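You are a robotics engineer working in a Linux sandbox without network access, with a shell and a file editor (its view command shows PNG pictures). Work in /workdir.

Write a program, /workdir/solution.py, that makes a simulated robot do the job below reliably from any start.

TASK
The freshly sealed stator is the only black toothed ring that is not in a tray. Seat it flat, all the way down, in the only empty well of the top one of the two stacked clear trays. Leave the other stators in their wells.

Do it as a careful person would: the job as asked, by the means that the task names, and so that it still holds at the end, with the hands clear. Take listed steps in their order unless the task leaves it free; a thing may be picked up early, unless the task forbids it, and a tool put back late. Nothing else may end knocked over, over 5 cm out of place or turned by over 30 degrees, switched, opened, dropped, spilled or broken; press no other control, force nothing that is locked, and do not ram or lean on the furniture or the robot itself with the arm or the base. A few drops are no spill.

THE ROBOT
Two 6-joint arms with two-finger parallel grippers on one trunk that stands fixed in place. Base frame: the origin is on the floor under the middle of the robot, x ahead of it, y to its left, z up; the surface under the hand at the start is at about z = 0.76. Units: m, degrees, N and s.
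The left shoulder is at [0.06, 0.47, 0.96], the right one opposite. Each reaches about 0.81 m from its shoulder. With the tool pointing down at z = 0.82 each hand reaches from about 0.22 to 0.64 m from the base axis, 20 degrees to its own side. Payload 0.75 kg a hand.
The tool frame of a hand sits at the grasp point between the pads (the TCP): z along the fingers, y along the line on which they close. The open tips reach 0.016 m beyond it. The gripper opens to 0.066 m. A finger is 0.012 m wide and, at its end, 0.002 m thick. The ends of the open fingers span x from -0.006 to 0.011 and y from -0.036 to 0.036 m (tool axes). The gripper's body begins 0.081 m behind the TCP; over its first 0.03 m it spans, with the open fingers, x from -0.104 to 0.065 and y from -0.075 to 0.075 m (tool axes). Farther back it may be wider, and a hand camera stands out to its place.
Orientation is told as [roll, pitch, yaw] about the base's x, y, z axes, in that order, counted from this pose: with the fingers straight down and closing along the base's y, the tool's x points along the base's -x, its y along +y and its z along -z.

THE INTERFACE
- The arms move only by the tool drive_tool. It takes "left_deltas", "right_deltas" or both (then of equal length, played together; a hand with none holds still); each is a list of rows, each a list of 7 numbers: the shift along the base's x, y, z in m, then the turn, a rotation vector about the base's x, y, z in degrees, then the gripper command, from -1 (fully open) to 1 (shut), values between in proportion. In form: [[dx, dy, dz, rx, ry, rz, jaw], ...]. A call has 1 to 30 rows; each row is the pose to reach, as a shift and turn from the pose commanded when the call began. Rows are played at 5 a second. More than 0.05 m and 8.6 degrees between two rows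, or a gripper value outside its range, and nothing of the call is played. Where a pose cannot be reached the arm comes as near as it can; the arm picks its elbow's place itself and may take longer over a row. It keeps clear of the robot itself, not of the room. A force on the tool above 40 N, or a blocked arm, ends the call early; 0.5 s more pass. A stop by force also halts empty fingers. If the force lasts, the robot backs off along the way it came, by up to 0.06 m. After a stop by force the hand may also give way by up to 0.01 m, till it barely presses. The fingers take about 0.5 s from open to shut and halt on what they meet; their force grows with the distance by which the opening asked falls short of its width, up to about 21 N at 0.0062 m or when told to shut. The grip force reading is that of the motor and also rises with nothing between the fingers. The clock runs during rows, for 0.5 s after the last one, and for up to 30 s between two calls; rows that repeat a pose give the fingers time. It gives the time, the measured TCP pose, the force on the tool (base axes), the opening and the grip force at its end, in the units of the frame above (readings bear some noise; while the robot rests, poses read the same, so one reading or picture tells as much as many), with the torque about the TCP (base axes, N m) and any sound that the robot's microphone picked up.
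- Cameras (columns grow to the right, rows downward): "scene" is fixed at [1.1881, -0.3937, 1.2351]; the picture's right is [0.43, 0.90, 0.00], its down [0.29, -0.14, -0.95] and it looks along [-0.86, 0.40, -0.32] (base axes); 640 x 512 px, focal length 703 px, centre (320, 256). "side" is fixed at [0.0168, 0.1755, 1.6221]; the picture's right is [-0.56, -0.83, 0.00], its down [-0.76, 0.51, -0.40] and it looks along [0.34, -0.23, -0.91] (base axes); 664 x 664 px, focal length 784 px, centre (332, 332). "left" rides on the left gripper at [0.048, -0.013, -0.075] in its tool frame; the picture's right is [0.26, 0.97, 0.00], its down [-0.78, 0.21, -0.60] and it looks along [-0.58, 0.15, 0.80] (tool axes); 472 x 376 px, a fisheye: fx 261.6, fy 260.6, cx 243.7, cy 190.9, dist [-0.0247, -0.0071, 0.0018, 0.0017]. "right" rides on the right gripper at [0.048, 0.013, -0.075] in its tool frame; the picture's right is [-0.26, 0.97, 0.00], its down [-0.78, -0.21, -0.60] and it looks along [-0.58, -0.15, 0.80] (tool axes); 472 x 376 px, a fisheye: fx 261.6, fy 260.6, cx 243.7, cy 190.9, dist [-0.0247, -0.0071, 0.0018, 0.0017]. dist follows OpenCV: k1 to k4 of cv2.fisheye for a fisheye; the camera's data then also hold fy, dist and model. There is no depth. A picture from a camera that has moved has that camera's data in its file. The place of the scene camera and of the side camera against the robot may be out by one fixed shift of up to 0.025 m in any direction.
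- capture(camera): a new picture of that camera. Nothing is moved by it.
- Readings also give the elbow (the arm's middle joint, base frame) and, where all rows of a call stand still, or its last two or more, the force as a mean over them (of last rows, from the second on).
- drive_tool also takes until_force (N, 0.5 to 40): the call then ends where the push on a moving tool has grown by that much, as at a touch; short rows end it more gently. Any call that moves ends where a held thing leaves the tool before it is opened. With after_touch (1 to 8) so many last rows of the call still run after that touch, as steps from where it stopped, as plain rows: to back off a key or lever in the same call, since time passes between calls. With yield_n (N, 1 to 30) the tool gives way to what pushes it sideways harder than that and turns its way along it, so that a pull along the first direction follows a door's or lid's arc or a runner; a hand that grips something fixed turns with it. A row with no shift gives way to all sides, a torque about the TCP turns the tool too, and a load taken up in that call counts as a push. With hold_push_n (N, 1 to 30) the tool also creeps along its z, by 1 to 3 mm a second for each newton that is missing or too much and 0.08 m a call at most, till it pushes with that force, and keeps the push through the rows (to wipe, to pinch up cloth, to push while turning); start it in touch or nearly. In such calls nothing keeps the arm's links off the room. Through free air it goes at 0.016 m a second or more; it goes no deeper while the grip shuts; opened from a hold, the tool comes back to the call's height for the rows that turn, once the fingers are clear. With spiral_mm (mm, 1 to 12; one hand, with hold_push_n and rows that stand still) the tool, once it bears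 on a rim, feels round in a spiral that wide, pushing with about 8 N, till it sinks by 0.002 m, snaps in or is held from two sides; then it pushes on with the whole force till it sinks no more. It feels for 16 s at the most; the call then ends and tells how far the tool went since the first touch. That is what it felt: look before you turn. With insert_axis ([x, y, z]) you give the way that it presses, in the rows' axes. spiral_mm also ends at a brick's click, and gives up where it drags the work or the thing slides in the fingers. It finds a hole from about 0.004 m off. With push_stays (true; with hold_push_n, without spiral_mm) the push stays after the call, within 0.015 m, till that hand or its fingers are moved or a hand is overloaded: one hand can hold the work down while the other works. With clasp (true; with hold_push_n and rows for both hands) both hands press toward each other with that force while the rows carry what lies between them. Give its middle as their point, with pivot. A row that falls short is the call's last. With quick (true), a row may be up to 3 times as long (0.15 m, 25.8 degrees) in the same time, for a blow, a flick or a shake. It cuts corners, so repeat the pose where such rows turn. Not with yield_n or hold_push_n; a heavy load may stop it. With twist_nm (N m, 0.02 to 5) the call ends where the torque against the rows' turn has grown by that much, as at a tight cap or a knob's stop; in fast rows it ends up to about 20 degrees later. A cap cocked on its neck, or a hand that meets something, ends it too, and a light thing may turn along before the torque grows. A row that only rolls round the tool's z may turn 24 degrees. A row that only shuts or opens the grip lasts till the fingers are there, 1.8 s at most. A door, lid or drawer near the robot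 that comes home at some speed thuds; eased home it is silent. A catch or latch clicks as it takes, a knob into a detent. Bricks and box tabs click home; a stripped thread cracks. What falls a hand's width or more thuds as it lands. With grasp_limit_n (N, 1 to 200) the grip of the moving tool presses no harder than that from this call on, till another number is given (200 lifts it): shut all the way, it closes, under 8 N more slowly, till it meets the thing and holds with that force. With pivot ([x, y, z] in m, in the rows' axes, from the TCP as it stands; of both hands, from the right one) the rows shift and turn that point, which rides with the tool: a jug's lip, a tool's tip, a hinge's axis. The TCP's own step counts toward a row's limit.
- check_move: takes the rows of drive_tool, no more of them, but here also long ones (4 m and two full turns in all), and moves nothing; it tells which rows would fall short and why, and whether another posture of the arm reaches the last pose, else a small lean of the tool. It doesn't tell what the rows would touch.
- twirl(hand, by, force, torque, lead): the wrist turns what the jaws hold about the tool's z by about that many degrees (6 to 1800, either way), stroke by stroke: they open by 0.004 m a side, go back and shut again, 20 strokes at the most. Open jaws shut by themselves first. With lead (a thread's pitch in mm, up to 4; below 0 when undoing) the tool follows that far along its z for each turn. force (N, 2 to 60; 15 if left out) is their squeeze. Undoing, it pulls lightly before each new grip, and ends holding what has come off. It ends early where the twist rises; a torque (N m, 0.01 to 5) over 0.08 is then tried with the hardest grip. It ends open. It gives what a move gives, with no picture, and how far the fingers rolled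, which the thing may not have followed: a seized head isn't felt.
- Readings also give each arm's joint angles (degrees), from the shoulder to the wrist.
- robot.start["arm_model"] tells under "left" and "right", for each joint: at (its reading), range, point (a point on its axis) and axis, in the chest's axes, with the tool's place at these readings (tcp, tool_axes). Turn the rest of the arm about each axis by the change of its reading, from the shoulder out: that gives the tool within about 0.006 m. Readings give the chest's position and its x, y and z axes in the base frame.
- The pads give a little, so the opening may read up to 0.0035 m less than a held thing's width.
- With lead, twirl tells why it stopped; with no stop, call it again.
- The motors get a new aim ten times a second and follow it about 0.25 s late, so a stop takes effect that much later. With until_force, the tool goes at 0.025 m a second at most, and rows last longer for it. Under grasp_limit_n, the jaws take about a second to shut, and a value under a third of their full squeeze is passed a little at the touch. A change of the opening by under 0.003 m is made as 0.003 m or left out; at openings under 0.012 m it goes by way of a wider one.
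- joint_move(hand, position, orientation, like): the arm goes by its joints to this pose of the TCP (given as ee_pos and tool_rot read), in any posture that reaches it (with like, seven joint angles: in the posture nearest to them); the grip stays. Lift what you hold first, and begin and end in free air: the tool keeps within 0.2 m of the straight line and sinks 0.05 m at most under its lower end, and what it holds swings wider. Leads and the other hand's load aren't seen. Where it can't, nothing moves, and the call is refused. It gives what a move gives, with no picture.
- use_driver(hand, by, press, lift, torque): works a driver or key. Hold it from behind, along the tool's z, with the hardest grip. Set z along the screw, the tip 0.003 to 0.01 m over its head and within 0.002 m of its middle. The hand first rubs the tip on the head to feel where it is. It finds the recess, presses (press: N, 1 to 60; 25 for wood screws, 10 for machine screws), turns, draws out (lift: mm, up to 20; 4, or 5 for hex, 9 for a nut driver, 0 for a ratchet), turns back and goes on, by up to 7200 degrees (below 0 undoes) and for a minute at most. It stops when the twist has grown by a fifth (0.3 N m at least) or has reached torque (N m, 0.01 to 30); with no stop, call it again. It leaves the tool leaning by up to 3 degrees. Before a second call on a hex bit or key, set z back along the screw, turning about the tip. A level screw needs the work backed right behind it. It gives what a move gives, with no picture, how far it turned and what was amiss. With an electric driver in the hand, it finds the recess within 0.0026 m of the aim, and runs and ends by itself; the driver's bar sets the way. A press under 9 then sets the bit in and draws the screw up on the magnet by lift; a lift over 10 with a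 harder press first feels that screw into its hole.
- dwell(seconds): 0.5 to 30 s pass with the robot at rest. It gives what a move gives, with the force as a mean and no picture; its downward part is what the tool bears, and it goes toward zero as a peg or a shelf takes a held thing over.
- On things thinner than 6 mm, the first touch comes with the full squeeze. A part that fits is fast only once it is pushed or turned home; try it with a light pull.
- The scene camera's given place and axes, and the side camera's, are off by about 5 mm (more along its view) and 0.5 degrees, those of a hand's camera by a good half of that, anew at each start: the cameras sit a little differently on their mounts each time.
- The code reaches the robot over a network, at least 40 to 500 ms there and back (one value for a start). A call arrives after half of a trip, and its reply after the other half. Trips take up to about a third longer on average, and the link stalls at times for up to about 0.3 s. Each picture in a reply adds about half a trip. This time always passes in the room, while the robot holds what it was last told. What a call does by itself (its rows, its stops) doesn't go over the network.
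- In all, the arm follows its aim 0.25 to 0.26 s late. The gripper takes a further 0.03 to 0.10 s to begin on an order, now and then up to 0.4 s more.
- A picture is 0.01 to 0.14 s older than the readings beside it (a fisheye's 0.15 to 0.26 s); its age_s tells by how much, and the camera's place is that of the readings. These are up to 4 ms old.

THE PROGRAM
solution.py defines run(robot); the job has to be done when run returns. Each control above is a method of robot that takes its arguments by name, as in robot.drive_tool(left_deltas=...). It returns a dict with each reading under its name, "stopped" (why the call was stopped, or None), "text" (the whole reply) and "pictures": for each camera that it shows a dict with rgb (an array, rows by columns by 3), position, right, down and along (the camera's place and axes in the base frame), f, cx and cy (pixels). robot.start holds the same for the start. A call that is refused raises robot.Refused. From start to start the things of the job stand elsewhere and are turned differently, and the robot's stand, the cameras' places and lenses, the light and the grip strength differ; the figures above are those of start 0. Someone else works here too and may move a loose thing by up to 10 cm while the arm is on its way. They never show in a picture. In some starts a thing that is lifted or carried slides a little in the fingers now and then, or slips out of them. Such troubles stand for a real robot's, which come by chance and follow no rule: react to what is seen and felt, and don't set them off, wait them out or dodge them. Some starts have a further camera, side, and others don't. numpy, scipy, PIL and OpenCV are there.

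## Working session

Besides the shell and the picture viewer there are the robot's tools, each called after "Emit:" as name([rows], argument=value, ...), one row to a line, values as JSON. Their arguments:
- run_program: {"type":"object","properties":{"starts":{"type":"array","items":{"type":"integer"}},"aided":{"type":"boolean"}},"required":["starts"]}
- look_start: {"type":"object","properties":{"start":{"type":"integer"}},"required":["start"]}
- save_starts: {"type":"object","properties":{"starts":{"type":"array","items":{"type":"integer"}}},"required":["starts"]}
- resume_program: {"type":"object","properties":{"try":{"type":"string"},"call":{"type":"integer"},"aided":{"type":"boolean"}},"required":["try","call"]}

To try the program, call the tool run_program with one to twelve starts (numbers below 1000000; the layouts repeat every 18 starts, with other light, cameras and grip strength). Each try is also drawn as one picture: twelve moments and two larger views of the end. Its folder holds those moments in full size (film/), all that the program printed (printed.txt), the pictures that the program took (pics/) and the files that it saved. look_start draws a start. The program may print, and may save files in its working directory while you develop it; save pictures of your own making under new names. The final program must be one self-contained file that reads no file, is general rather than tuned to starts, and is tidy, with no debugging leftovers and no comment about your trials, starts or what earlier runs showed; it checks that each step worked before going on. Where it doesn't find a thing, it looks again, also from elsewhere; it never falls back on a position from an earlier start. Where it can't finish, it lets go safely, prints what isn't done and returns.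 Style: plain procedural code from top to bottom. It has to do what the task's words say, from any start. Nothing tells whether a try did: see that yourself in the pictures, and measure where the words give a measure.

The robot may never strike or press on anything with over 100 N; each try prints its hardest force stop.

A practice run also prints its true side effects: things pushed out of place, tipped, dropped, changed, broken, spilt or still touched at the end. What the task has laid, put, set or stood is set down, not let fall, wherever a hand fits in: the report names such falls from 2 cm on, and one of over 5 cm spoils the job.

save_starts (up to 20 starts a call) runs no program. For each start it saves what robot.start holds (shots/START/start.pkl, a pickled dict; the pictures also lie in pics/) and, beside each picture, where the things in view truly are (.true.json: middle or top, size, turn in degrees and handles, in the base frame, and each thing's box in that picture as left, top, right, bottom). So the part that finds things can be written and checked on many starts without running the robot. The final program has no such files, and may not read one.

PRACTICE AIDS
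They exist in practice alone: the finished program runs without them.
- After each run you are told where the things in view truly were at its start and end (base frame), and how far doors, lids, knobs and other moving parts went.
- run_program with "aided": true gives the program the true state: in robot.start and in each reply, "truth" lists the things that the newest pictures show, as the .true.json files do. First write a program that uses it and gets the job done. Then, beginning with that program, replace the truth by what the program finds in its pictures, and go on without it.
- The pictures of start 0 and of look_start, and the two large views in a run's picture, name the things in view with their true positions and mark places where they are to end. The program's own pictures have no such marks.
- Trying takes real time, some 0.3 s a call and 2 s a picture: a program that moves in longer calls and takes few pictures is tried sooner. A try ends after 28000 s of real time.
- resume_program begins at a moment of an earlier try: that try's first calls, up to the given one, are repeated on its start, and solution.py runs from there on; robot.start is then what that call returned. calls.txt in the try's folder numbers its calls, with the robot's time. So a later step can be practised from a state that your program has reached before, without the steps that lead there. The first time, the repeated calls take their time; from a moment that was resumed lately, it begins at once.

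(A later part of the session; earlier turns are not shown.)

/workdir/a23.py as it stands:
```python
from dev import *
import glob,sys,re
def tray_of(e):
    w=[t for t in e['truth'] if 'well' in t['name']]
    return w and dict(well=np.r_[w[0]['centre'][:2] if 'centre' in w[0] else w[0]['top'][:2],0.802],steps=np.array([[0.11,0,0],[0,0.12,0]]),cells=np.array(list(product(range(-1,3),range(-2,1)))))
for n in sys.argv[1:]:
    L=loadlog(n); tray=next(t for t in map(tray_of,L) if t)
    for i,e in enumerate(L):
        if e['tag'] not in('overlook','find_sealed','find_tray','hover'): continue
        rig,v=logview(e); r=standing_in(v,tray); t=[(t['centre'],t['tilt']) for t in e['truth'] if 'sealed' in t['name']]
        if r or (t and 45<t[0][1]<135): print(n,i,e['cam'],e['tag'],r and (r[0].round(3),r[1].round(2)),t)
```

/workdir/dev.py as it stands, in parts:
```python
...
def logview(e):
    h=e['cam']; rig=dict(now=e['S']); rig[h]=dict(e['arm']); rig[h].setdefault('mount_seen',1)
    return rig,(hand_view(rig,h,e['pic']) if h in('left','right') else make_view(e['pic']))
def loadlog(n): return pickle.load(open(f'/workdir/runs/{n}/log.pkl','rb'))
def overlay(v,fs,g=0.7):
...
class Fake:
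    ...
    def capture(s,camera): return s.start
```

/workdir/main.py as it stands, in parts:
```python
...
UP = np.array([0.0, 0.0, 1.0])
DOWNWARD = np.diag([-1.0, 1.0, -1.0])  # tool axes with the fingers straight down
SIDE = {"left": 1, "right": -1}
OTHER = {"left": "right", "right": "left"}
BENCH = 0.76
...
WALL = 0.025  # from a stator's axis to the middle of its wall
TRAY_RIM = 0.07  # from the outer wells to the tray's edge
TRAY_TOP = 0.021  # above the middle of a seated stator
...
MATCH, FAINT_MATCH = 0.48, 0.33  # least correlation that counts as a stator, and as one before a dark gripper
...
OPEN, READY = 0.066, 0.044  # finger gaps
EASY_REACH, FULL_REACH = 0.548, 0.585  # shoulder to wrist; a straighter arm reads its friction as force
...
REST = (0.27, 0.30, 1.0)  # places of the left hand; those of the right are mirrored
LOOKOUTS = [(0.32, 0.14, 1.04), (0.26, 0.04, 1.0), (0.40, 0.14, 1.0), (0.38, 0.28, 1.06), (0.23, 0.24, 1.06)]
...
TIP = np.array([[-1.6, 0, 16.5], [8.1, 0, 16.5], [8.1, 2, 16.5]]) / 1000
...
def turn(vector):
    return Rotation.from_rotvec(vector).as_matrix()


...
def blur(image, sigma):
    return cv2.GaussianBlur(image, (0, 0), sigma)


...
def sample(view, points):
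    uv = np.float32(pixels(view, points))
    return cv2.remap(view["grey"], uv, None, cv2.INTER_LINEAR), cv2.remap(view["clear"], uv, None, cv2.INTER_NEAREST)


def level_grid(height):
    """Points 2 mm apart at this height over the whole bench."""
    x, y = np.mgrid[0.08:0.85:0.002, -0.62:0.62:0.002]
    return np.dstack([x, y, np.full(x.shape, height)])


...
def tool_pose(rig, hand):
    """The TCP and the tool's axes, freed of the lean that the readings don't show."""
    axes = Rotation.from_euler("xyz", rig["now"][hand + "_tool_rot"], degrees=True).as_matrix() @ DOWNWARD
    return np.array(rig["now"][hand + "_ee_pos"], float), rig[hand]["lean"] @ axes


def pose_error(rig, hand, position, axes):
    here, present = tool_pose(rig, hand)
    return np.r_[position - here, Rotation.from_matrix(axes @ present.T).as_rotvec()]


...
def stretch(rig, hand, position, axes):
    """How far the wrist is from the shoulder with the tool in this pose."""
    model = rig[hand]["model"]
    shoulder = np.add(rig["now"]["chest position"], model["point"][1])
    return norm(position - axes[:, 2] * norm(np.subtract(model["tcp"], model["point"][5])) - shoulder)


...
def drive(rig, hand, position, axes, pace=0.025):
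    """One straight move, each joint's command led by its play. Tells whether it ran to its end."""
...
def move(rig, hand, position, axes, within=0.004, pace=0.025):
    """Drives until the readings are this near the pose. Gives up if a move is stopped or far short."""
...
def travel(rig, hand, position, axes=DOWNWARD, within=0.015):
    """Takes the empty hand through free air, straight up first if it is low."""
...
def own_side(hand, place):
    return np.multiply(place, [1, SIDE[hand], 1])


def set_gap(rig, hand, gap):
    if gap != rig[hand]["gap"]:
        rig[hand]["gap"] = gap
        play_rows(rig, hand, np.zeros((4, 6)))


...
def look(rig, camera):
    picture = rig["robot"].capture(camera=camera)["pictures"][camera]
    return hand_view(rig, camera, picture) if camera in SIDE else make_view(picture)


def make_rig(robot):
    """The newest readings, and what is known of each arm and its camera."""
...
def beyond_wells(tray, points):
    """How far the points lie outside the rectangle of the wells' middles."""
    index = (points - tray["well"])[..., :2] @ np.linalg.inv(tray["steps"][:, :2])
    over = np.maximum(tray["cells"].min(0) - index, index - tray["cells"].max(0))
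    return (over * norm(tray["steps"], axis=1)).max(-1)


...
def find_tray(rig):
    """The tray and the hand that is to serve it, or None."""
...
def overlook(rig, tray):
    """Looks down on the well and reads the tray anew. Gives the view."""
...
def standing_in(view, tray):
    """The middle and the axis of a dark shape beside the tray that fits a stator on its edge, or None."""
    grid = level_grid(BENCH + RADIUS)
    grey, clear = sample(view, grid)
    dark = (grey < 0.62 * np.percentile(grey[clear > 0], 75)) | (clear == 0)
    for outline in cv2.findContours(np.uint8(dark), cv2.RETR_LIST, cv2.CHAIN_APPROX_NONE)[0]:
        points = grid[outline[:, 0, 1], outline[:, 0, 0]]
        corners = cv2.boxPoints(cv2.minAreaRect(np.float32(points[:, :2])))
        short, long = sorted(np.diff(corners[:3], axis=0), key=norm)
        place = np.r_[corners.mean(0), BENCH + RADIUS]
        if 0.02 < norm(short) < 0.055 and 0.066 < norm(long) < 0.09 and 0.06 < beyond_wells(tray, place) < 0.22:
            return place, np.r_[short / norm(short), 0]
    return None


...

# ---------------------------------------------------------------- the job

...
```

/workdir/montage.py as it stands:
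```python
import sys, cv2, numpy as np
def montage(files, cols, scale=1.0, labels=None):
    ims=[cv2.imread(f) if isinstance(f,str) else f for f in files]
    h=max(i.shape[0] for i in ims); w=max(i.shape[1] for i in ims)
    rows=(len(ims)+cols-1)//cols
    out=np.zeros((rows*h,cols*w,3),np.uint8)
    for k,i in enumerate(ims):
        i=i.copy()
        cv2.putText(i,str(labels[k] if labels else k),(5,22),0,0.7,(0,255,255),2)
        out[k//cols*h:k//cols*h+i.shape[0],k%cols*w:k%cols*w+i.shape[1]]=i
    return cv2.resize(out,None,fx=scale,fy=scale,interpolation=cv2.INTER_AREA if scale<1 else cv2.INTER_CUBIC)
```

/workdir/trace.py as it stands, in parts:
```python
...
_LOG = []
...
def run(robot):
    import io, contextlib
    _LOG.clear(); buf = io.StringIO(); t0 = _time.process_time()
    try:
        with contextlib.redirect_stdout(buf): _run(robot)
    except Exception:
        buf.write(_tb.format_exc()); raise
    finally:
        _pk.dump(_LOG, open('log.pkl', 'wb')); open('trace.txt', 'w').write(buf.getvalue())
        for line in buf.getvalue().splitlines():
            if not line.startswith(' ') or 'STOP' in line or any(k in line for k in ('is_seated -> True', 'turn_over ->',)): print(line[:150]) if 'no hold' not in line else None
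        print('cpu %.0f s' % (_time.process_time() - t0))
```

View /workdir/tmp/e2.png

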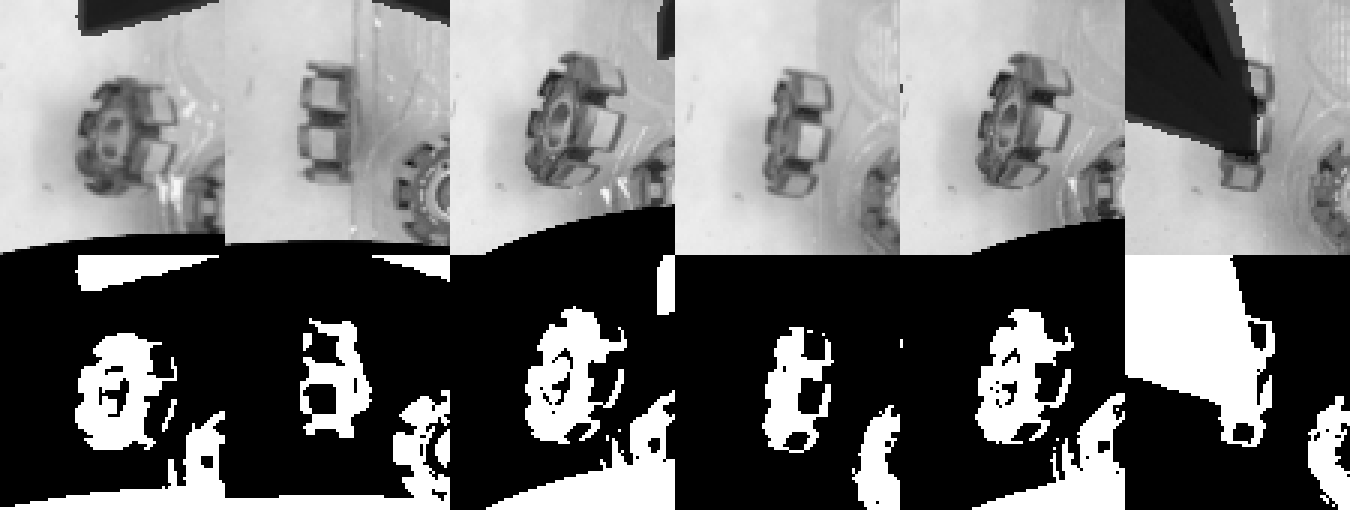

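```bash
cd /workdir && sed -i 's/if 0.02 < norm(short) < 0.055 and 0.066 < norm(long) < 0.09 and/if 0.02 < norm(short) < 0.068 < norm(long) < 0.098 and/' main.py && grep -n "norm(short)" main.py && python a23.py 025_start141 | tail -12 | cut -c1-170; python a23.py $(ls runs | grep -E '^0(19|20|21|22|25)_' | grep -v "136\|141") 2>&1 | cut -c1-170 | tail -30; grep -n "DROP 0.075" -A3 runs/025_start141/trace.txt | cut -c1-100; awk '{print}' runs/025_start141/calls.txt | sed -n '236,262p' | tr '\n' ';'; cat main.py exp6.py trace.py > solution.py
```

```text
903:        if 0.02 < norm(short) < 0.068 < norm(long) < 0.098 and 0.06 < beyond_wells(tray, place) < 0.22:
904:            return place, np.r_[short / norm(short), 0]
025_start141 73 scene find_sealed None [([0.335, 0.029, 0.8], 72)]
025_start141 74 side find_sealed (array([0.322, 0.025, 0.798], dtype=float32), array([0.23, 0.97, 0.  ], dtype=float32)) [([0.335, 0.029, 0.8], 72)]
025_start141 75 left find_sealed (array([0.326, 0.027, 0.798], dtype=float32), array([0.32, 0.95, 0.  ], dtype=float32)) [([0.335, 0.029, 0.8], 72)]
025_start141 76 right find_sealed (array([0.336, 0.035, 0.798], dtype=float32), array([0., 1., 0.], dtype=float32)) [([0.335, 0.029, 0.8], 72)]
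025_start141 77 left find_sealed (array([0.33 , 0.027, 0.798], dtype=float32), array([0.08, 1.  , 0.  ], dtype=float32)) [([0.335, 0.029, 0.8], 72)]
025_start141 78 right find_sealed None [([0.335, 0.029, 0.8], 72)]
025_start141 79 left find_sealed None [([0.335, 0.029, 0.8], 72)]
025_start141 80 right find_sealed None [([0.335, 0.029, 0.8], 72)]
025_start141 81 left find_sealed None [([0.335, 0.029, 0.8], 72)]
025_start141 82 right find_sealed None [([0.335, 0.029, 0.8], 72)]
025_start141 83 left find_sealed None [([0.335, 0.029, 0.8], 72)]
025_start141 84 right find_sealed None [([0.335, 0.029, 0.8], 72)]
019_start100 32 left find_sealed (array([0.258, 0.087, 0.798], dtype=float32), array([ 0.2 , -0.98,  0.  ], dtype=float32)) [([0.265, 0.03, 0.773], 0)]
019_start102 1 right find_tray (array([0.302, 0.103, 0.798], dtype=float32), array([1., 0., 0.], dtype=float32)) [([0.305, 0.155, 0.773], 0)]
019_start111 3 right find_tray (array([ 0.153, -0.365,  0.798], dtype=float32), array([ 1.  , -0.04,  0.  ], dtype=float32)) [([0.3, 0.08, 0.773], 0)]
020_start118 20 left find_sealed (array([0.264, 0.076, 0.798], dtype=float32), array([0.39, 0.92, 0.  ], dtype=float32)) [([0.265, 0.028, 0.773], 0)]
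020_start120 1 right find_tray (array([0.302, 0.104, 0.798], dtype=float32), array([1., 0., 0.], dtype=float32)) [([0.305, 0.155, 0.773], 0)]
021_start118 13 right hover (array([0.327, 0.028, 0.798], dtype=float32), array([ 0.45, -0.89,  0.  ], dtype=float32)) [([0.341, 0.025, 0.773], 0)]
021_start125 2 right hover (array([0.274, 0.084, 0.798], dtype=float32), array([0.87, 0.49, 0.  ], dtype=float32)) [([0.288, 0.084, 0.773], 0)]
021_start129 9 left find_sealed (array([0.293, 0.111, 0.798], dtype=float32), array([0.29, 0.96, 0.  ], dtype=float32)) [([0.3, 0.08, 0.773], 0)]
021_start130 15 right hover (array([0.275, 0.082, 0.798], dtype=float32), array([ 0.99, -0.16,  0.  ], dtype=float32)) [([0.281, 0.084, 0.773], 0)]
021_start131 11 right hover (array([0.208, 0.039, 0.798], dtype=float32), array([ 1.  , -0.06,  0.  ], dtype=float32)) [([0.298, 0.029, 0.773], 0)]
021_start133 3 right hover (array([0.38 , 0.03 , 0.798], dtype=float32), array([ 0.71, -0.71,  0.  ], dtype=float32)) [([0.385, 0.041, 0.773], 0)]
022_start134 10 right hover (array([0.33 , 0.046, 0.798], dtype=float32), array([ 1.  , -0.07,  0.  ], dtype=float32)) [([0.335, 0.048, 0.773], 0)]
022_start137 8 right hover (array([0.265, 0.099, 0.798], dtype=float32), array([0., 1., 0.], dtype=float32)) [([0.27, 0.112, 0.773], 0)]
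022_start137 16 right hover (array([0.34 , 0.046, 0.798], dtype=float32), array([ 0., -1.,  0.], dtype=float32)) [([0.345, 0.056, 0.773], 180)]
022_start137 23 right hover (array([0.34 , 0.045, 0.798], dtype=float32), array([ 0., -1.,  0.], dtype=float32)) [([0.348, 0.057, 0.773], 180)]
022_start137 40 right hover (array([0.302, 0.04 , 0.798], dtype=float32), array([1., 0., 0.], dtype=float32)) [([0.298, 0.051, 0.773], 0)]
022_start137 46 right hover (array([0.317, 0.049, 0.798], dtype=float32), array([0.97, 0.24, 0.  ], dtype=float32)) [([0.318, 0.059, 0.773], 0)]
022_start137 52 right hover (array([0.322, 0.045, 0.798], dtype=float32), array([ 0.71, -0.71,  0.  ], dtype=float32)) [([0.323, 0.058, 0.773], 0)]
022_start139 2 right hover (array([0.203, 0.022, 0.798], dtype=float32), array([1., 0., 0.], dtype=float32)) [([0.268, -0.002, 0.773], 0)]
025_start140 2 right hover (array([ 0.162, -0.128,  0.798], dtype=float32), array([1.  , 0.09, 0.  ], dtype=float32)) [([0.271, 0.056, 0.773], 0)]
025_start140 27 right hover (array([0.194, 0.018, 0.798], dtype=float32), array([1.  , 0.07, 0.  ], dtype=float32)) [([0.271, -0.01, 0.773], 0)]
025_start140 55 right hover (array([ 0.274, -0.012,  0.798], dtype=float32), array([0.98, 0.2 , 0.  ], dtype=float32)) [([0.276, -0.013, 0.773], 0)]
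025_start142 27 right hover (array([ 0.294, -0.022,  0.798], dtype=float32), array([0.89, 0.45, 0.  ], dtype=float32)) [([0.293, -0.018, 0.773], 0)]
025_start143 2 right hover (array([0.274, 0.086, 0.798], dtype=float32), array([ 0.71, -0.71,  0.  ], dtype=float32)) [([0.288, 0.084, 0.773], 0)]
025_start143 5 right hover (array([0.364, 0.054, 0.798], dtype=float32), array([ 0.78, -0.62,  0.  ], dtype=float32)) [([0.379, 0.054, 0.773], 0)]
025_start143 11 right hover (array([0.37 , 0.052, 0.798], dtype=float32), array([ 0.71, -0.71,  0.  ], dtype=float32)) [([0.386, 0.052, 0.773], 0)]
025_start145 2 left find_sealed (array([0.283, 0.11 , 0.798], dtype=float32), array([0.03, 1.  , 0.  ], dtype=float32)) [([0.294, 0.05, 0.773], 0)]
025_start145 3 right hover (array([ 0.764, -0.08 ,  0.798], dtype=float32), array([0.65, 0.76, 0.  ], dtype=float32)) [([0.294, 0.05, 0.773], 0)]
025_start145 7 right hover (array([0.365, 0.057, 0.798], dtype=float32), array([1., 0., 0.], dtype=float32)) [([0.366, 0.067, 0.773], 0)]
025_start145 15 left hover (array([0.416, 0.074, 0.798], dtype=float32), array([ 0.93, -0.37,  0.  ], dtype=float32)) [([0.415, 0.069, 0.773], 180)]
412:DROP 0.075 gap 0.029 [([0.335, 0.029, 0.8], 72)] [([0.562, 0.11, 0.77], 0.0)]
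413-  put_in_well -> True 
414-      t439 right to [0.3802 0.0015 0.935 ] rot [1.3, -20.9, 82.4] err [-3.6 -2.8  3.6] [0.3 0.1 
415-      t443 right to [ 0.32 -0.14  1.04] rot [-1.5, -2.0, -0.4] err [-1.8 -3.3 -8. ] [3.5 4.7 0.4
236 426.4 s capture;237 428.6 s drive_tool;238 430.4 s drive_tool;239 433.6 s drive_tool;240 433.9 s capture;241 434.2 s capture;242 434.7 s capture;243 435.1 s capture;244 437.0 s drive_tool;245 439.0 s drive_tool;246 442.9 s drive_tool;247 444.3 s drive_tool;248 446.5 s drive_tool;249 448.1 s drive_tool;250 448.3 s capture;251 454.7 s capture;252 456.4 s capture;253 460.1 s capture;254 466.2 s drive_tool;255 468.6 s drive_tool;256 468.8 s capture;257 472.4 s drive_tool;258 474.7 s drive_tool;259 475.0 s capture;260 480.4 s drive_tool;261 483.6 s drive_tool;262 483.9 s capture;
```

Emit:
resume_program(try="025_start141", call=249, aided=true)

```text
start 141: the program ran to its end; ended at 695 s after 123 calls; force stops 0; side effects: none; picture: runs/026_start141/film.png
truly, at the start (base frame, m): sealed stator middle [0.251, 0.13, 0.773], turned 118.0 degrees; upper tray empty well top [0.4, -0.054, 0.789], turned -90.0 degrees; bare stator middle [0.29, -0.175, 0.802], turned -90.0 degrees; bare stator middle [0.4, -0.173, 0.802], turned -90.0 degrees; bare stator middle [0.29, -0.054, 0.802], turned -90.0 degrees; upper stator tray middle [0.454, -0.175, 0.805], turned -90.0 degrees; bare stator middle [0.288, -0.056, 0.774], turned -109.0 degrees; bare stator middle [0.29, -0.293, 0.802], turned -90.0 degrees; lower stator tray middle [0.453, -0.176, 0.778], turned -90.0 degrees; bare stator middle [0.4, -0.293, 0.802], turned -90.0 degrees; bare stator middle [0.508, -0.176, 0.802], turned -165.0 degrees; bare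 stator middle [0.51, -0.055, 0.802], turned 160.0 degrees; bare stator middle [0.289, -0.296, 0.774], turned 165.0 degrees; bare stator middle [0.399, -0.296, 0.774], turned -144.0 degrees; bare stator middle [0.509, -0.175, 0.774], turned 130.0 degrees; bare stator middle [0.508, -0.055, 0.774], turned -7.0 degrees
truly, at the end (base frame, m): sealed stator middle [0.401, -0.054, 0.802], turned -128.0 degrees; upper tray empty well top [0.396, -0.055, 0.789], turned -90.0 degrees; bare stator middle [0.287, -0.056, 0.802], turned -89.0 degrees; bare stator middle [0.288, -0.177, 0.802], turned -89.0 degrees; grooved block middle [0.27, 0.35, 0.765], turned -90.0 degrees; bare stator middle [0.398, -0.174, 0.802], turned -89.0 degrees; bare stator middle [0.288, -0.056, 0.774], turned -109.0 degrees; upper stator tray middle [0.452, -0.175, 0.805], turned -90.0 degrees; bare stator middle [0.507, -0.055, 0.802], turned 160.0 degrees; lower stator tray middle [0.453, -0.176, 0.778], turned -90.0 degrees; bare stator middle [0.506, -0.175, 0.802], turned -164.0 degrees; bare stator middle [0.508, -0.055, 0.774], turned -7.0 degrees; nozzle cap middle [0.47, 0.25, 0.784], turned -90.0 degrees; bare stator middle [0.289, -0.295, 0.802], turned -89.0 degrees; bare stator middle [0.399, -0.294, 0.802], turned -89.0 degrees; bare stator middle [0.508, -0.175, 0.774], turned 130.0 degrees
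keys ['stopped', 'text', 'time', 'chest position', 'chest axes', 'truth', 'pictures', 'arm_model'] []
  is_seated -> True off [ 5.8  1.8 -3.4]
Done: the sealed stator lies flat in the well, level with its neighbours.
cpu 70 s
```

```bash
cd /workdir && grep -n "look.*\(tip_over\|overlook\)\|tip_over ->\|glint\|standing_in" runs/026_start141/trace.txt | cut -c1-130; cp main.py tmp/main_v6.py
```

```text
5:    #1 look right overlook TRUTH [0.335, 0.029, 0.8] yaw 135.0 tilt 72
58:    #15 look left tip_over TRUTH [0.335, 0.029, 0.8] yaw 135.0 tilt 72
59:  standing_in -> [[0.3261 0.0273 0.7985], [0.3162 0.9487 0.    ]] 
61:    #16 look left tip_over TRUTH [0.335, 0.029, 0.8] yaw 135.0 tilt 72
62:  standing_in -> [[0.3361 0.0263 0.7985], [0.3162 0.9487 0.    ]] 
70:  tip_over -> True 
73:    #17 look right overlook TRUTH [0.351, 0.101, 0.773] yaw -128.0 tilt 180
93:  glint -> 0.0016233887018181057 
123:    #25 look right overlook TRUTH [0.294, 0.086, 0.773] yaw -124.0 tilt 180
143:  glint -> 0.0020834677531013633 
186:    #35 look right overlook TRUTH [0.401, -0.054, 0.802] yaw -128.0 tilt 180
```

```bash
cd /workdir && cat > exp7.py <<'E'

def _tube(rig):
    for c in ("left", "side", "scene", "right"):
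        if c in rig["robot"].start["pictures"]:
            T = rig["robot"].capture(camera=c)["truth"]
            t = [t for t in T if "tube" in t["name"]]
            if t: return t[0]
def _survey(rig):
    travel(rig, "left", LOOKOUTS[1], DOWNWARD, 0.006)
    return look(rig, "left")
def _aim(rig, hand, place):
    out = place - np.add(rig["now"]["chest position"], rig[hand]["model"]["point"][1])
    heading = turn(UP * np.arctan2(out[1], out[0]))
    for lean in np.radians(range(0, 51, 5)):
        axes = heading @ turn([0, -lean, 0]) @ DOWNWARD
        if stretch(rig, hand, place, axes) < EASY_REACH: break
    return axes, lean
def _drag(rig, shift, spin, mode):
    hand = "left"; t = _tube(rig); yaw = np.radians(t["yaw"]); shift = np.array(shift, float)
    place = np.array(t["centre"]) + turn(UP * yaw) @ [-0.025, 0, 0.008]
    axes, lean = _aim(rig, hand, max(place, place + shift, key=lambda p: stretch(rig, hand, p, DOWNWARD)))
    tip = place - axes @ TIP[1]
    travel(rig, hand, tip + UP * 0.09, axes, 0.008)
    look(rig, hand)
    set_gap(rig, hand, 0.014)
    move(rig, hand, tip + UP * 0.02, axes, 0.003, 0.015)
    for h in (0.005, -0.002, -0.008, -0.014, -0.02, -0.026):
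        drive(rig, hand, tip + UP * h, axes, 0.007)
        if -pose_error(rig, hand, tip + UP * h, axes)[2] > 0.004: break
    p, a = tool_pose(rig, hand); F0 = rig["now"]["left_force"]
    look(rig, hand)
    if mode == 0:
        drive(rig, hand, p + shift, turn(UP * np.radians(spin)) @ a, 0.006)
    else:
        n = 14; jaw = 1 - 2 * rig[hand]["gap"] / OPEN
        rig["now"].update(rig["robot"].drive_tool(left_deltas=[[*(shift * (i + 1) / n), 0, 0, spin * (i + 1) / n, jaw] for i in range(n)], hold_push_n=3))
    p1 = tool_pose(rig, hand)[0]; F1 = rig["now"]["left_force"]
    travel(rig, hand, p1 + UP * 0.1, a); set_gap(rig, hand, OPEN); _survey(rig)
    u = _tube(rig)
    print("DRAG", mode, shift, spin, "lean %.0f h %.3f" % (np.degrees(lean), h), "hand", (p1 - p).round(3), F0, F1, "tube", np.subtract(u["centre"], t["centre"]).round(3), u["yaw"] - t["yaw"])
def run(robot):
    rig = make_rig(robot)
    travel(rig, "right", own_side("right", REST)); _survey(rig)
    m = int(robot.start["pictures"]["left"]["rgb"].sum()) % 1
    for mode in (0, 1):
        for shift, spin in (((0.06, 0, 0), 0), ((-0.06, 0, 0), 0), ((0, -0.06, 0), 0), ((0, 0.06, 0), 0)):
            _drag(rig, shift, spin, mode)
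E
cat main.py exp7.py trace.py | sed 's/line\[:150\]/line[:210]/' > solution.py
```

```text
(no output)
```

Emit:
run_program(starts=[148,149], aided=true)

```text
start 148: the program crashed; ended at 8 s after 8 calls; force stops 0; side effects: none; picture: runs/027_start148/film.png
truly, at the start (base frame, m): sealed stator middle [0.258, 0.2, 0.773], turned -42.0 degrees; upper tray empty well top [0.4, -0.054, 0.789], turned -90.0 degrees; bare stator middle [0.29, -0.054, 0.802], turned -90.0 degrees; bare stator middle [0.288, -0.056, 0.774], turned -109.0 degrees; bare stator middle [0.4, -0.173, 0.802], turned -90.0 degrees; bare stator middle [0.29, -0.175, 0.802], turned -90.0 degrees; bare stator middle [0.51, -0.055, 0.802], turned 160.0 degrees; upper stator tray middle [0.455, -0.174, 0.805], turned -90.0 degrees; bare stator middle [0.508, -0.055, 0.774], turned -7.0 degrees; lower stator tray middle [0.454, -0.176, 0.778], turned -90.0 degrees; bare stator middle [0.508, -0.175, 0.802], turned -165.0 degrees; bare stator middle [0.509, -0.175, 0.774], turned 130.0 degrees; nozzle cap middle [0.47, 0.25, 0.784], turned -90.0 degrees; bare stator middle [0.4, -0.293, 0.802], turned -90.0 degrees; grooved block middle [0.27, 0.35, 0.765], turned -90.0 degrees; bare stator middle [0.29, -0.293, 0.802], turned -90.0 degrees
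truly, at the end (base frame, m): sealed stator middle [0.258, 0.2, 0.773], turned -42.0 degrees; upper tray empty well top [0.4, -0.054, 0.789], turned -90.0 degrees; bare stator middle [0.29, -0.293, 0.802], turned -90.0 degrees; bare stator middle [0.29, -0.054, 0.802], turned -90.0 degrees; bare stator middle [0.289, -0.296, 0.774], turned 165.0 degrees; bare stator middle [0.29, -0.175, 0.802], turned -90.0 degrees; bare stator middle [0.4, -0.293, 0.802], turned -90.0 degrees; bare stator middle [0.288, -0.056, 0.774], turned -109.0 degrees; bare stator middle [0.399, -0.296, 0.774], turned -144.0 degrees; bare stator middle [0.4, -0.173, 0.802], turned -90.0 degrees; upper stator tray middle [0.455, -0.174, 0.805], turned -90.0 degrees; bare stator middle [0.51, -0.295, 0.802], turned 70.0 degrees; lower stator tray middle [0.454, -0.176, 0.778], turned -90.0 degrees; bare stator middle [0.51, -0.055, 0.802], turned 160.0 degrees; bare stator middle [0.509, -0.295, 0.774], turned -93.0 degrees; bare stator middle [0.508, -0.175, 0.802], turned -165.0 degrees
Traceback (most recent call last):
TypeError: 'NoneType' object is not subscriptable
cpu 0 s
Traceback (most recent call last):
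  File "solution.py", line 1066, in run
    with contextlib.redirect_stdout(buf): _run(robot)
                                          ~~~~^^^^^^^
  File "solution.py", line 1006, in run
    _drag(rig, shift, spin, mode)
    ~~~~~^^^^^^^^^^^^^^^^^^^^^^^^
  File "solution.py", line 978, in _drag
    hand = "left"; t = _tube(rig); yaw = np.radians(t["yaw"]); shift = np.array(shift, float)
                                                    ~^^^^^^^
TypeError: 'NoneType' object is not subscriptable

start 149: the program crashed; ended at 5 s after 7 calls; force stops 0; side effects: none; picture: runs/027_start149/film.png
truly, at the start (base frame, m): sealed stator middle [0.234, 0.134, 0.773], turned -5.0 degrees; upper tray empty well top [0.4, -0.104, 0.789], turned -90.0 degrees; bare stator middle [0.29, -0.104, 0.802], turned -90.0 degrees; bare stator middle [0.29, -0.225, 0.802], turned -90.0 degrees; bare stator middle [0.4, -0.223, 0.802], turned -90.0 degrees; bare stator middle [0.288, -0.106, 0.774], turned -109.0 degrees; upper stator tray middle [0.454, -0.225, 0.805], turned -90.0 degrees; bare stator middle [0.51, -0.105, 0.802], turned 160.0 degrees; lower stator tray middle [0.453, -0.226, 0.778], turned -90.0 degrees; bare stator middle [0.508, -0.226, 0.802], turned -165.0 degrees; bare stator middle [0.29, -0.343, 0.802], turned -90.0 degrees; nozzle cap middle [0.47, 0.2, 0.784], turned -90.0 degrees; bare stator middle [0.508, -0.105, 0.774], turned -7.0 degrees; bare stator middle [0.4, -0.343, 0.802], turned -90.0 degrees; bare stator middle [0.509, -0.225, 0.774], turned 130.0 degrees; grooved block middle [0.27, 0.3, 0.765], turned -90.0 degrees
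truly, at the end (base frame, m): sealed stator middle [0.234, 0.134, 0.773], turned -5.0 degrees; upper tray empty well top [0.4, -0.104, 0.789], turned -90.0 degrees; bare stator middle [0.29, -0.343, 0.802], turned -90.0 degrees; bare stator middle [0.29, -0.225, 0.802], turned -90.0 degrees; bare stator middle [0.289, -0.346, 0.774], turned 165.0 degrees; bare stator middle [0.4, -0.343, 0.802], turned -90.0 degrees; bare stator middle [0.29, -0.104, 0.802], turned -90.0 degrees; bare stator middle [0.4, -0.223, 0.802], turned -90.0 degrees; bare stator middle [0.399, -0.346, 0.774], turned -144.0 degrees; bare stator middle [0.288, -0.106, 0.774], turned -109.0 degrees; upper stator tray middle [0.454, -0.225, 0.805], turned -90.0 degrees; lower stator tray middle [0.453, -0.226, 0.778], turned -90.0 degrees; bare stator middle [0.51, -0.345, 0.802], turned 70.0 degrees; bare stator middle [0.508, -0.226, 0.802], turned -165.0 degrees; bare stator middle [0.509, -0.345, 0.774], turned -93.0 degrees; bare stator middle [0.509, -0.225, 0.774], turned 130.0 degrees
Traceback (most recent call last):
TypeError: 'NoneType' object is not subscriptable
cpu 0 s
Traceback (most recent call last):
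  File "solution.py", line 1066, in run
    with contextlib.redirect_stdout(buf): _run(robot)
                                          ~~~~^^^^^^^
  File "solution.py", line 1006, in run
    _drag(rig, shift, spin, mode)
    ~~~~~^^^^^^^^^^^^^^^^^^^^^^^^
  File "solution.py", line 978, in _drag
    hand = "left"; t = _tube(rig); yaw = np.radians(t["yaw"]); shift = np.array(shift, float)
                                                    ~^^^^^^^
TypeError: 'NoneType' object is not subscriptable
```

```bash
cd /workdir && python - <<'E'
s=open('exp7.py').read()
a=s.index('def _tube'); b=s.index('def _survey')
s=s[:a]+'''_T = [dict(centre=[0.58, 0.06, 0.77], yaw=0)]
def _tube(rig):
    place = np.array(_T[0]["centre"]); axes, _ = _aim(rig, "left", place + UP * 0.1)
    for back in (0.16, 0.10):
        travel(rig, "left", place - axes[:, 2] * back + UP * 0.05, axes, 0.01); look(rig, "left")
        t = [t for t in _LOG[-1]["truth"] if "tube" in t["name"]]
        if t: _T[0] = t[0]; break
    return _T[0]
'''+s[b:]
open('exp7.py','w').write(s)
E
cat main.py exp7.py trace.py | sed 's/line\[:150\]/line[:210]/' > solution.py
```

```text
(no output)
```

Emit:
run_program(starts=[149], aided=true)

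```text
start 149: the program ran to its end; ended at 239 s after 179 calls; force stops 0; side effects: none; picture: runs/028_start149/film.png
truly, at the start (base frame, m): sealed stator middle [0.234, 0.134, 0.773], turned -5.0 degrees; upper tray empty well top [0.4, -0.104, 0.789], turned -90.0 degrees; bare stator middle [0.29, -0.104, 0.802], turned -90.0 degrees; bare stator middle [0.29, -0.225, 0.802], turned -90.0 degrees; bare stator middle [0.4, -0.223, 0.802], turned -90.0 degrees; bare stator middle [0.288, -0.106, 0.774], turned -109.0 degrees; upper stator tray middle [0.454, -0.225, 0.805], turned -90.0 degrees; bare stator middle [0.51, -0.105, 0.802], turned 160.0 degrees; lower stator tray middle [0.453, -0.226, 0.778], turned -90.0 degrees; bare stator middle [0.508, -0.226, 0.802], turned -165.0 degrees; bare stator middle [0.29, -0.343, 0.802], turned -90.0 degrees; nozzle cap middle [0.47, 0.2, 0.784], turned -90.0 degrees; bare stator middle [0.508, -0.105, 0.774], turned -7.0 degrees; bare stator middle [0.4, -0.343, 0.802], turned -90.0 degrees; bare stator middle [0.509, -0.225, 0.774], turned 130.0 degrees; grooved block middle [0.27, 0.3, 0.765], turned -90.0 degrees
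truly, at the end (base frame, m): sealed stator middle [0.234, 0.134, 0.773], turned -5.0 degrees; upper tray empty well top [0.4, -0.104, 0.789], turned -90.0 degrees; nozzle cap middle [0.47, 0.2, 0.784], turned -90.0 degrees; sealant tube middle [0.573, 0.07, 0.77], turned -2.0 degrees; bare stator middle [0.29, -0.343, 0.802], turned -90.0 degrees; bare stator middle [0.29, -0.225, 0.802], turned -90.0 degrees; drip pan middle [0.478, 0.26, 0.768], turned -89.0 degrees; bare stator middle [0.289, -0.346, 0.774], turned 165.0 degrees; bare stator middle [0.4, -0.343, 0.802], turned -90.0 degrees; bare stator middle [0.51, -0.105, 0.802], turned 160.0 degrees; bare stator middle [0.4, -0.223, 0.802], turned -90.0 degrees; wash beaker middle [0.7, 0.17, 0.807], turned -90.0 degrees; bare stator middle [0.508, -0.105, 0.774], turned -7.0 degrees; bare stator middle [0.399, -0.346, 0.774], turned -144.0 degrees; bare stator middle [0.29, -0.104, 0.802], turned -90.0 degrees; upper stator tray middle [0.454, -0.225, 0.805], turned -90.0 degrees
DRAG 0 [0.06 0.   0.  ] 0 lean 40 h -0.020 hand [ 0.058  0.001 -0.001] [-12.6, 9.9, 12.2] [-17.7, 11.5, 12.2] tube [0.058 0.003 0.   ] -1.0
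DRAG 0 [-0.06  0.    0.  ] 0 lean 40 h -0.020 hand [-0.06   0.002  0.001] [-10.6, 8.7, 9.3] [13.8, -11.5, -3.6] tube [-0.057  0.     0.   ] 0.0
DRAG 0 [ 0.   -0.06  0.  ] 0 lean 40 h -0.020 hand [ 0.003 -0.056 -0.001] [-12.6, 9.1, 10.9] [-13.1, 15.9, 10.0] tube [-0.001 -0.057  0.   ] -2.0
DRAG 0 [0.   0.06 0.  ] 0 lean 40 h -0.020 hand [-0.    0.06  0.  ] [-11.4, 9.9, 8.8] [14.6, -11.9, -4.7] tube [0.003 0.059 0.   ] 3.0
DRAG 1 [0.06 0.   0.  ] 0 lean 40 h -0.020 hand [ 0.05   0.008 -0.   ] [1.5, -3.6, 9.9] [-17.5, 11.4, 7.7] tube [0.051 0.008 0.   ] 1.0
DRAG 1 [-0.06  0.    0.  ] 0 lean 40 h -0.020 hand [-0.037 -0.003 -0.   ] [0.2, -0.6, 9.0] [13.9, -10.1, 9.9] tube [-0.045 -0.004  0.   ] 2.0
DRAG 1 [ 0.   -0.06  0.  ] 0 lean 40 h -0.020 hand [-0.005 -0.048  0.   ] [2.1, -1.0, 11.3] [-13.5, 15.2, 9.9] tube [-0.007 -0.05   0.   ] -2.0
DRAG 1 [0.   0.06 0.  ] 0 lean 35 h -0.020 hand [ 0.006  0.046 -0.   ] [10.0, -10.9, 8.7] [12.9, -16.0, 10.9] tube [0.009 0.051 0.   ] -3.0
cpu 2 s
```

```bash
cd /workdir && cat > a26.py <<'E'
from dev import *
L=loadlog('028_start149')
print([(i,e['tag']) for i,e in enumerate(L)][:20])
S=[i for i,e in enumerate(L) if e['tag']=='_survey']; D=[i for i,e in enumerate(L) if e['tag']=='_drag']
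ims=[];g=[]
for i in (S[0],D[0],D[1]):
    ims.append(overlay(logview(L[i])[1],[]))
for i in (S[0],S[1],S[3],D[0],D[2],D[6]):
    v=logview(L[i])[1]
    grid=level_grid(BENCH+0.015); grey,clear=sample(v,grid)
    im=np.uint8(np.clip(grey*16,0,255)*np.where(clear>0,1,0.3))
    g.append(cv2.cvtColor(cv2.resize(im[150:330,270:388][::-1,::-1],None,fx=2,fy=2),cv2.COLOR_GRAY2BGR))
cv2.imwrite('tmp/e1.png',np.vstack([np.hstack(ims),np.hstack(g)]))
E
python a26.py
```

```text
[(0, '_survey'), (1, '_tube'), (2, '_drag'), (3, '_drag'), (4, '_survey'), (5, '_tube'), (6, '_tube'), (7, '_drag'), (8, '_drag'), (9, '_survey'), (10, '_tube'), (11, '_tube'), (12, '_drag'), (13, '_drag'), (14, '_survey'), (15, '_tube'), (16, '_tube'), (17, '_drag'), (18, '_drag'), (19, '_survey')]
```

View /workdir/tmp/e1.png

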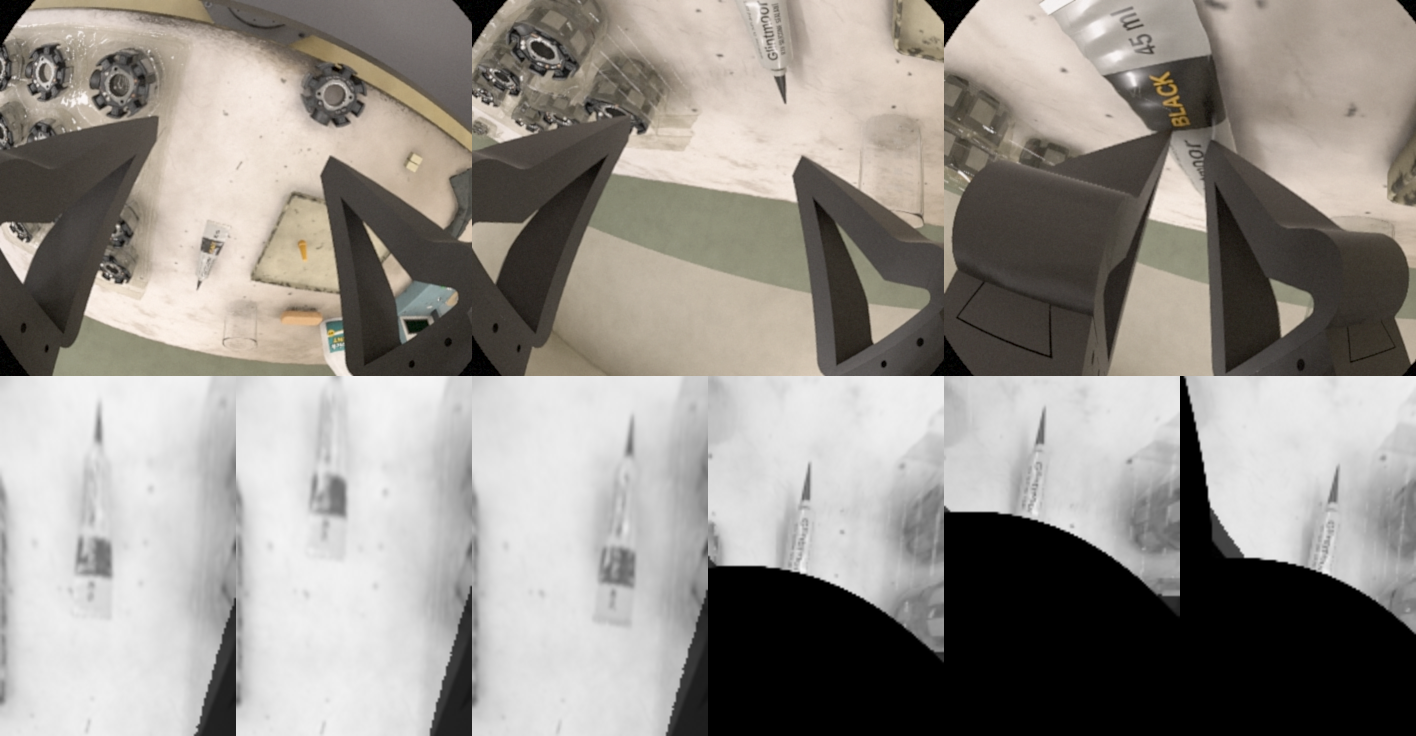

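```bash
cd /workdir && python - <<'E'
s=open('main.py').read()
new='''# ---------------------------------------------------------------- putting back what a fall has knocked

def dark_marks(view, tray):
    """How much darker than the bench each point of the level grid looks along the tray's sides."""
    grid = level_grid(BENCH + LOW)
    grey, clear = sample(view, grid)
    bench = cv2.morphologyEx(blur(np.where(clear > 0, grey, grey.max()), 1), cv2.MORPH_CLOSE, np.ones((31, 31)))
    return blur(np.float32((1 - grey / (bench + 0.1)) * clear * (np.abs(beyond_wells(tray, grid) - 0.15) < 0.1)), 1)


def survey(rig, tray):
    """The dark marks on the strip of bench along which a stator rolls if it slips at the tray's edge."""
    hand = OTHER[tray["hand"]]
    travel(rig, OTHER[hand], own_side(OTHER[hand], REST))
    travel(rig, hand, tray["well"] + own_side(hand, (-0.04, 0.25, 0.22)), turn(-UP * SIDE[hand] * 0.5) @ DOWNWARD)
    return dark_marks(look(rig, hand), tray)


def find_mark(marks, source, pixel, angles):
    """The score, the place and the angle at which the square round this pixel of the source matches best."""
    trials = []
    for angle in angles:
        warp = cv2.getRotationMatrix2D(pixel, angle, 1) + np.c_[np.zeros((2, 2)), np.subtract(30, pixel)]
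        square = cv2.warpAffine(source, warp, (61, 61))
        match = cv2.matchTemplate(np.pad(marks, 30), square, cv2.TM_CCOEFF_NORMED) * (marks > 0.1)
        _, score, _, at = cv2.minMaxLoc(match)
        trials.append((score, level_grid(BENCH + LOW)[at[::-1]], np.radians(angle)))
    return max(trials, key=lambda trial: trial[0])


def slide(rig, hand, tray, marks, pixel, shift, angle):
    """Sets the finger tips on the low thing at this pixel of the marks, and shifts and turns it."""
    place = level_grid(BENCH + LOW)[pixel[::-1]]
    outward = turn(-UP * SIDE[hand] * 0.7)
    choices = [outward @ turn([0, -lean, 0]) @ DOWNWARD for lean in np.radians(range(20, 51, 5))]
    axes = min(choices, key=lambda axes: max(stretch(rig, hand, place, axes), EASY_REACH))
    if not travel(rig, hand, place - axes[:, 2] * 0.12, axes):
        return
    score, place, _ = find_mark(dark_marks(look(rig, hand), tray), marks, pixel, [0])
    set_gap(rig, hand, 0.014)
    if score > MATCH and move(rig, hand, place + UP * 0.02 - axes @ TIP[1], axes, 0.004, 0.015):
        for depth in np.arange(0, 0.035, 0.006):
            position = place - UP * depth - axes @ TIP[1]
            if not drive(rig, hand, position, axes, 0.007) or pose_error(rig, hand, position, axes)[2] < -0.004:
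                break
        position, axes = tool_pose(rig, hand)
        tip = position + axes @ TIP[1]
        drive(rig, hand, tip + shift + turn(UP * angle) @ (position - tip), turn(UP * angle) @ axes, 0.006)
    travel(rig, hand, own_side(hand, LOOKOUTS[0]))
    set_gap(rig, hand, OPEN)


def put_back(rig, tray, before):
    """Slides back what lies elsewhere than in the earlier survey. Tells whether all is in place."""
    for tries_left in range(3, -1, -1):
        marks = survey(rig, tray)
        _, gain, _, pixel = cv2.minMaxLoc(blur(marks * (2 * marks - before), 5) - blur(marks * before, 5) * 0)
        score, home, angle = find_mark(before, marks, pixel, range(-90, 91, 6))
        shift = home - level_grid(BENCH + LOW)[pixel[::-1]]
        print("PUT", gain, score, home, shift, np.degrees(angle))
        if score < 0.7 or (norm(shift) < 0.03 and abs(angle) < np.radians(20)):
            return True
        if tries_left:
            slide(rig, OTHER[tray["hand"]], tray, marks, pixel, shift, angle)
    return False


'''
k='# ---------------------------------------------------------------- the job'
s=s.replace(k,new+k)
s=s.replace("TRAY_RIM = 0.07 ","LOW = 0.015  # height of a small thing that lies on the bench\nTRAY_RIM = 0.07 ")
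open('main.py','w').write(s)
s=open('exp7.py').read()
s=s[:s.index('def run(robot)')]
s=s.replace("def _survey(rig):\n    travel(rig, \"left\", LOOKOUTS[1], DOWNWARD, 0.006)\n    return look(rig, \"left\")\n","")
s=s.replace("; _survey(rig)","")
s=s[:s.index('    print("DRAG"')]
s+='''
def run(robot):
    rig = make_rig(robot); tray = find_tray(rig); overlook(rig, tray)
    rng = np.random.default_rng(int(robot.start["pictures"]["left"]["rgb"].sum()) % 100000)
    survey(rig, tray); home = _tube(rig)
    def note():
        t = _tube(rig); survey(rig, tray); _LOG[-1]["tube"] = t; _LOG[-1]["tray"] = dict(tray)
    note(); overlook(rig, tray); note()
    for i in range(6):
        t = _tube(rig)
        goal = np.array(home["centre"]) + [rng.uniform(-0.01, 0.07) if home["centre"][0] < 0.6 else rng.uniform(-0.02, 0.04), rng.uniform(-0.06, 0.03), 0]
        yaw = rng.uniform(-55, 45) * (i % 2)
        if abs(yaw) > 20: goal[1] = np.clip(goal[1], home["centre"][1] - 0.02, home["centre"][1] + 0.01)
        _drag(rig, goal - t["centre"], yaw - t["yaw"], 0); note()
    t = _tube(rig); _drag(rig, np.subtract(home["centre"], t["centre"]), -t["yaw"], 0)
'''
open('exp7.py','w').write(s)
E
cat main.py exp7.py trace.py > solution.py
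```

```text
(no output)
```

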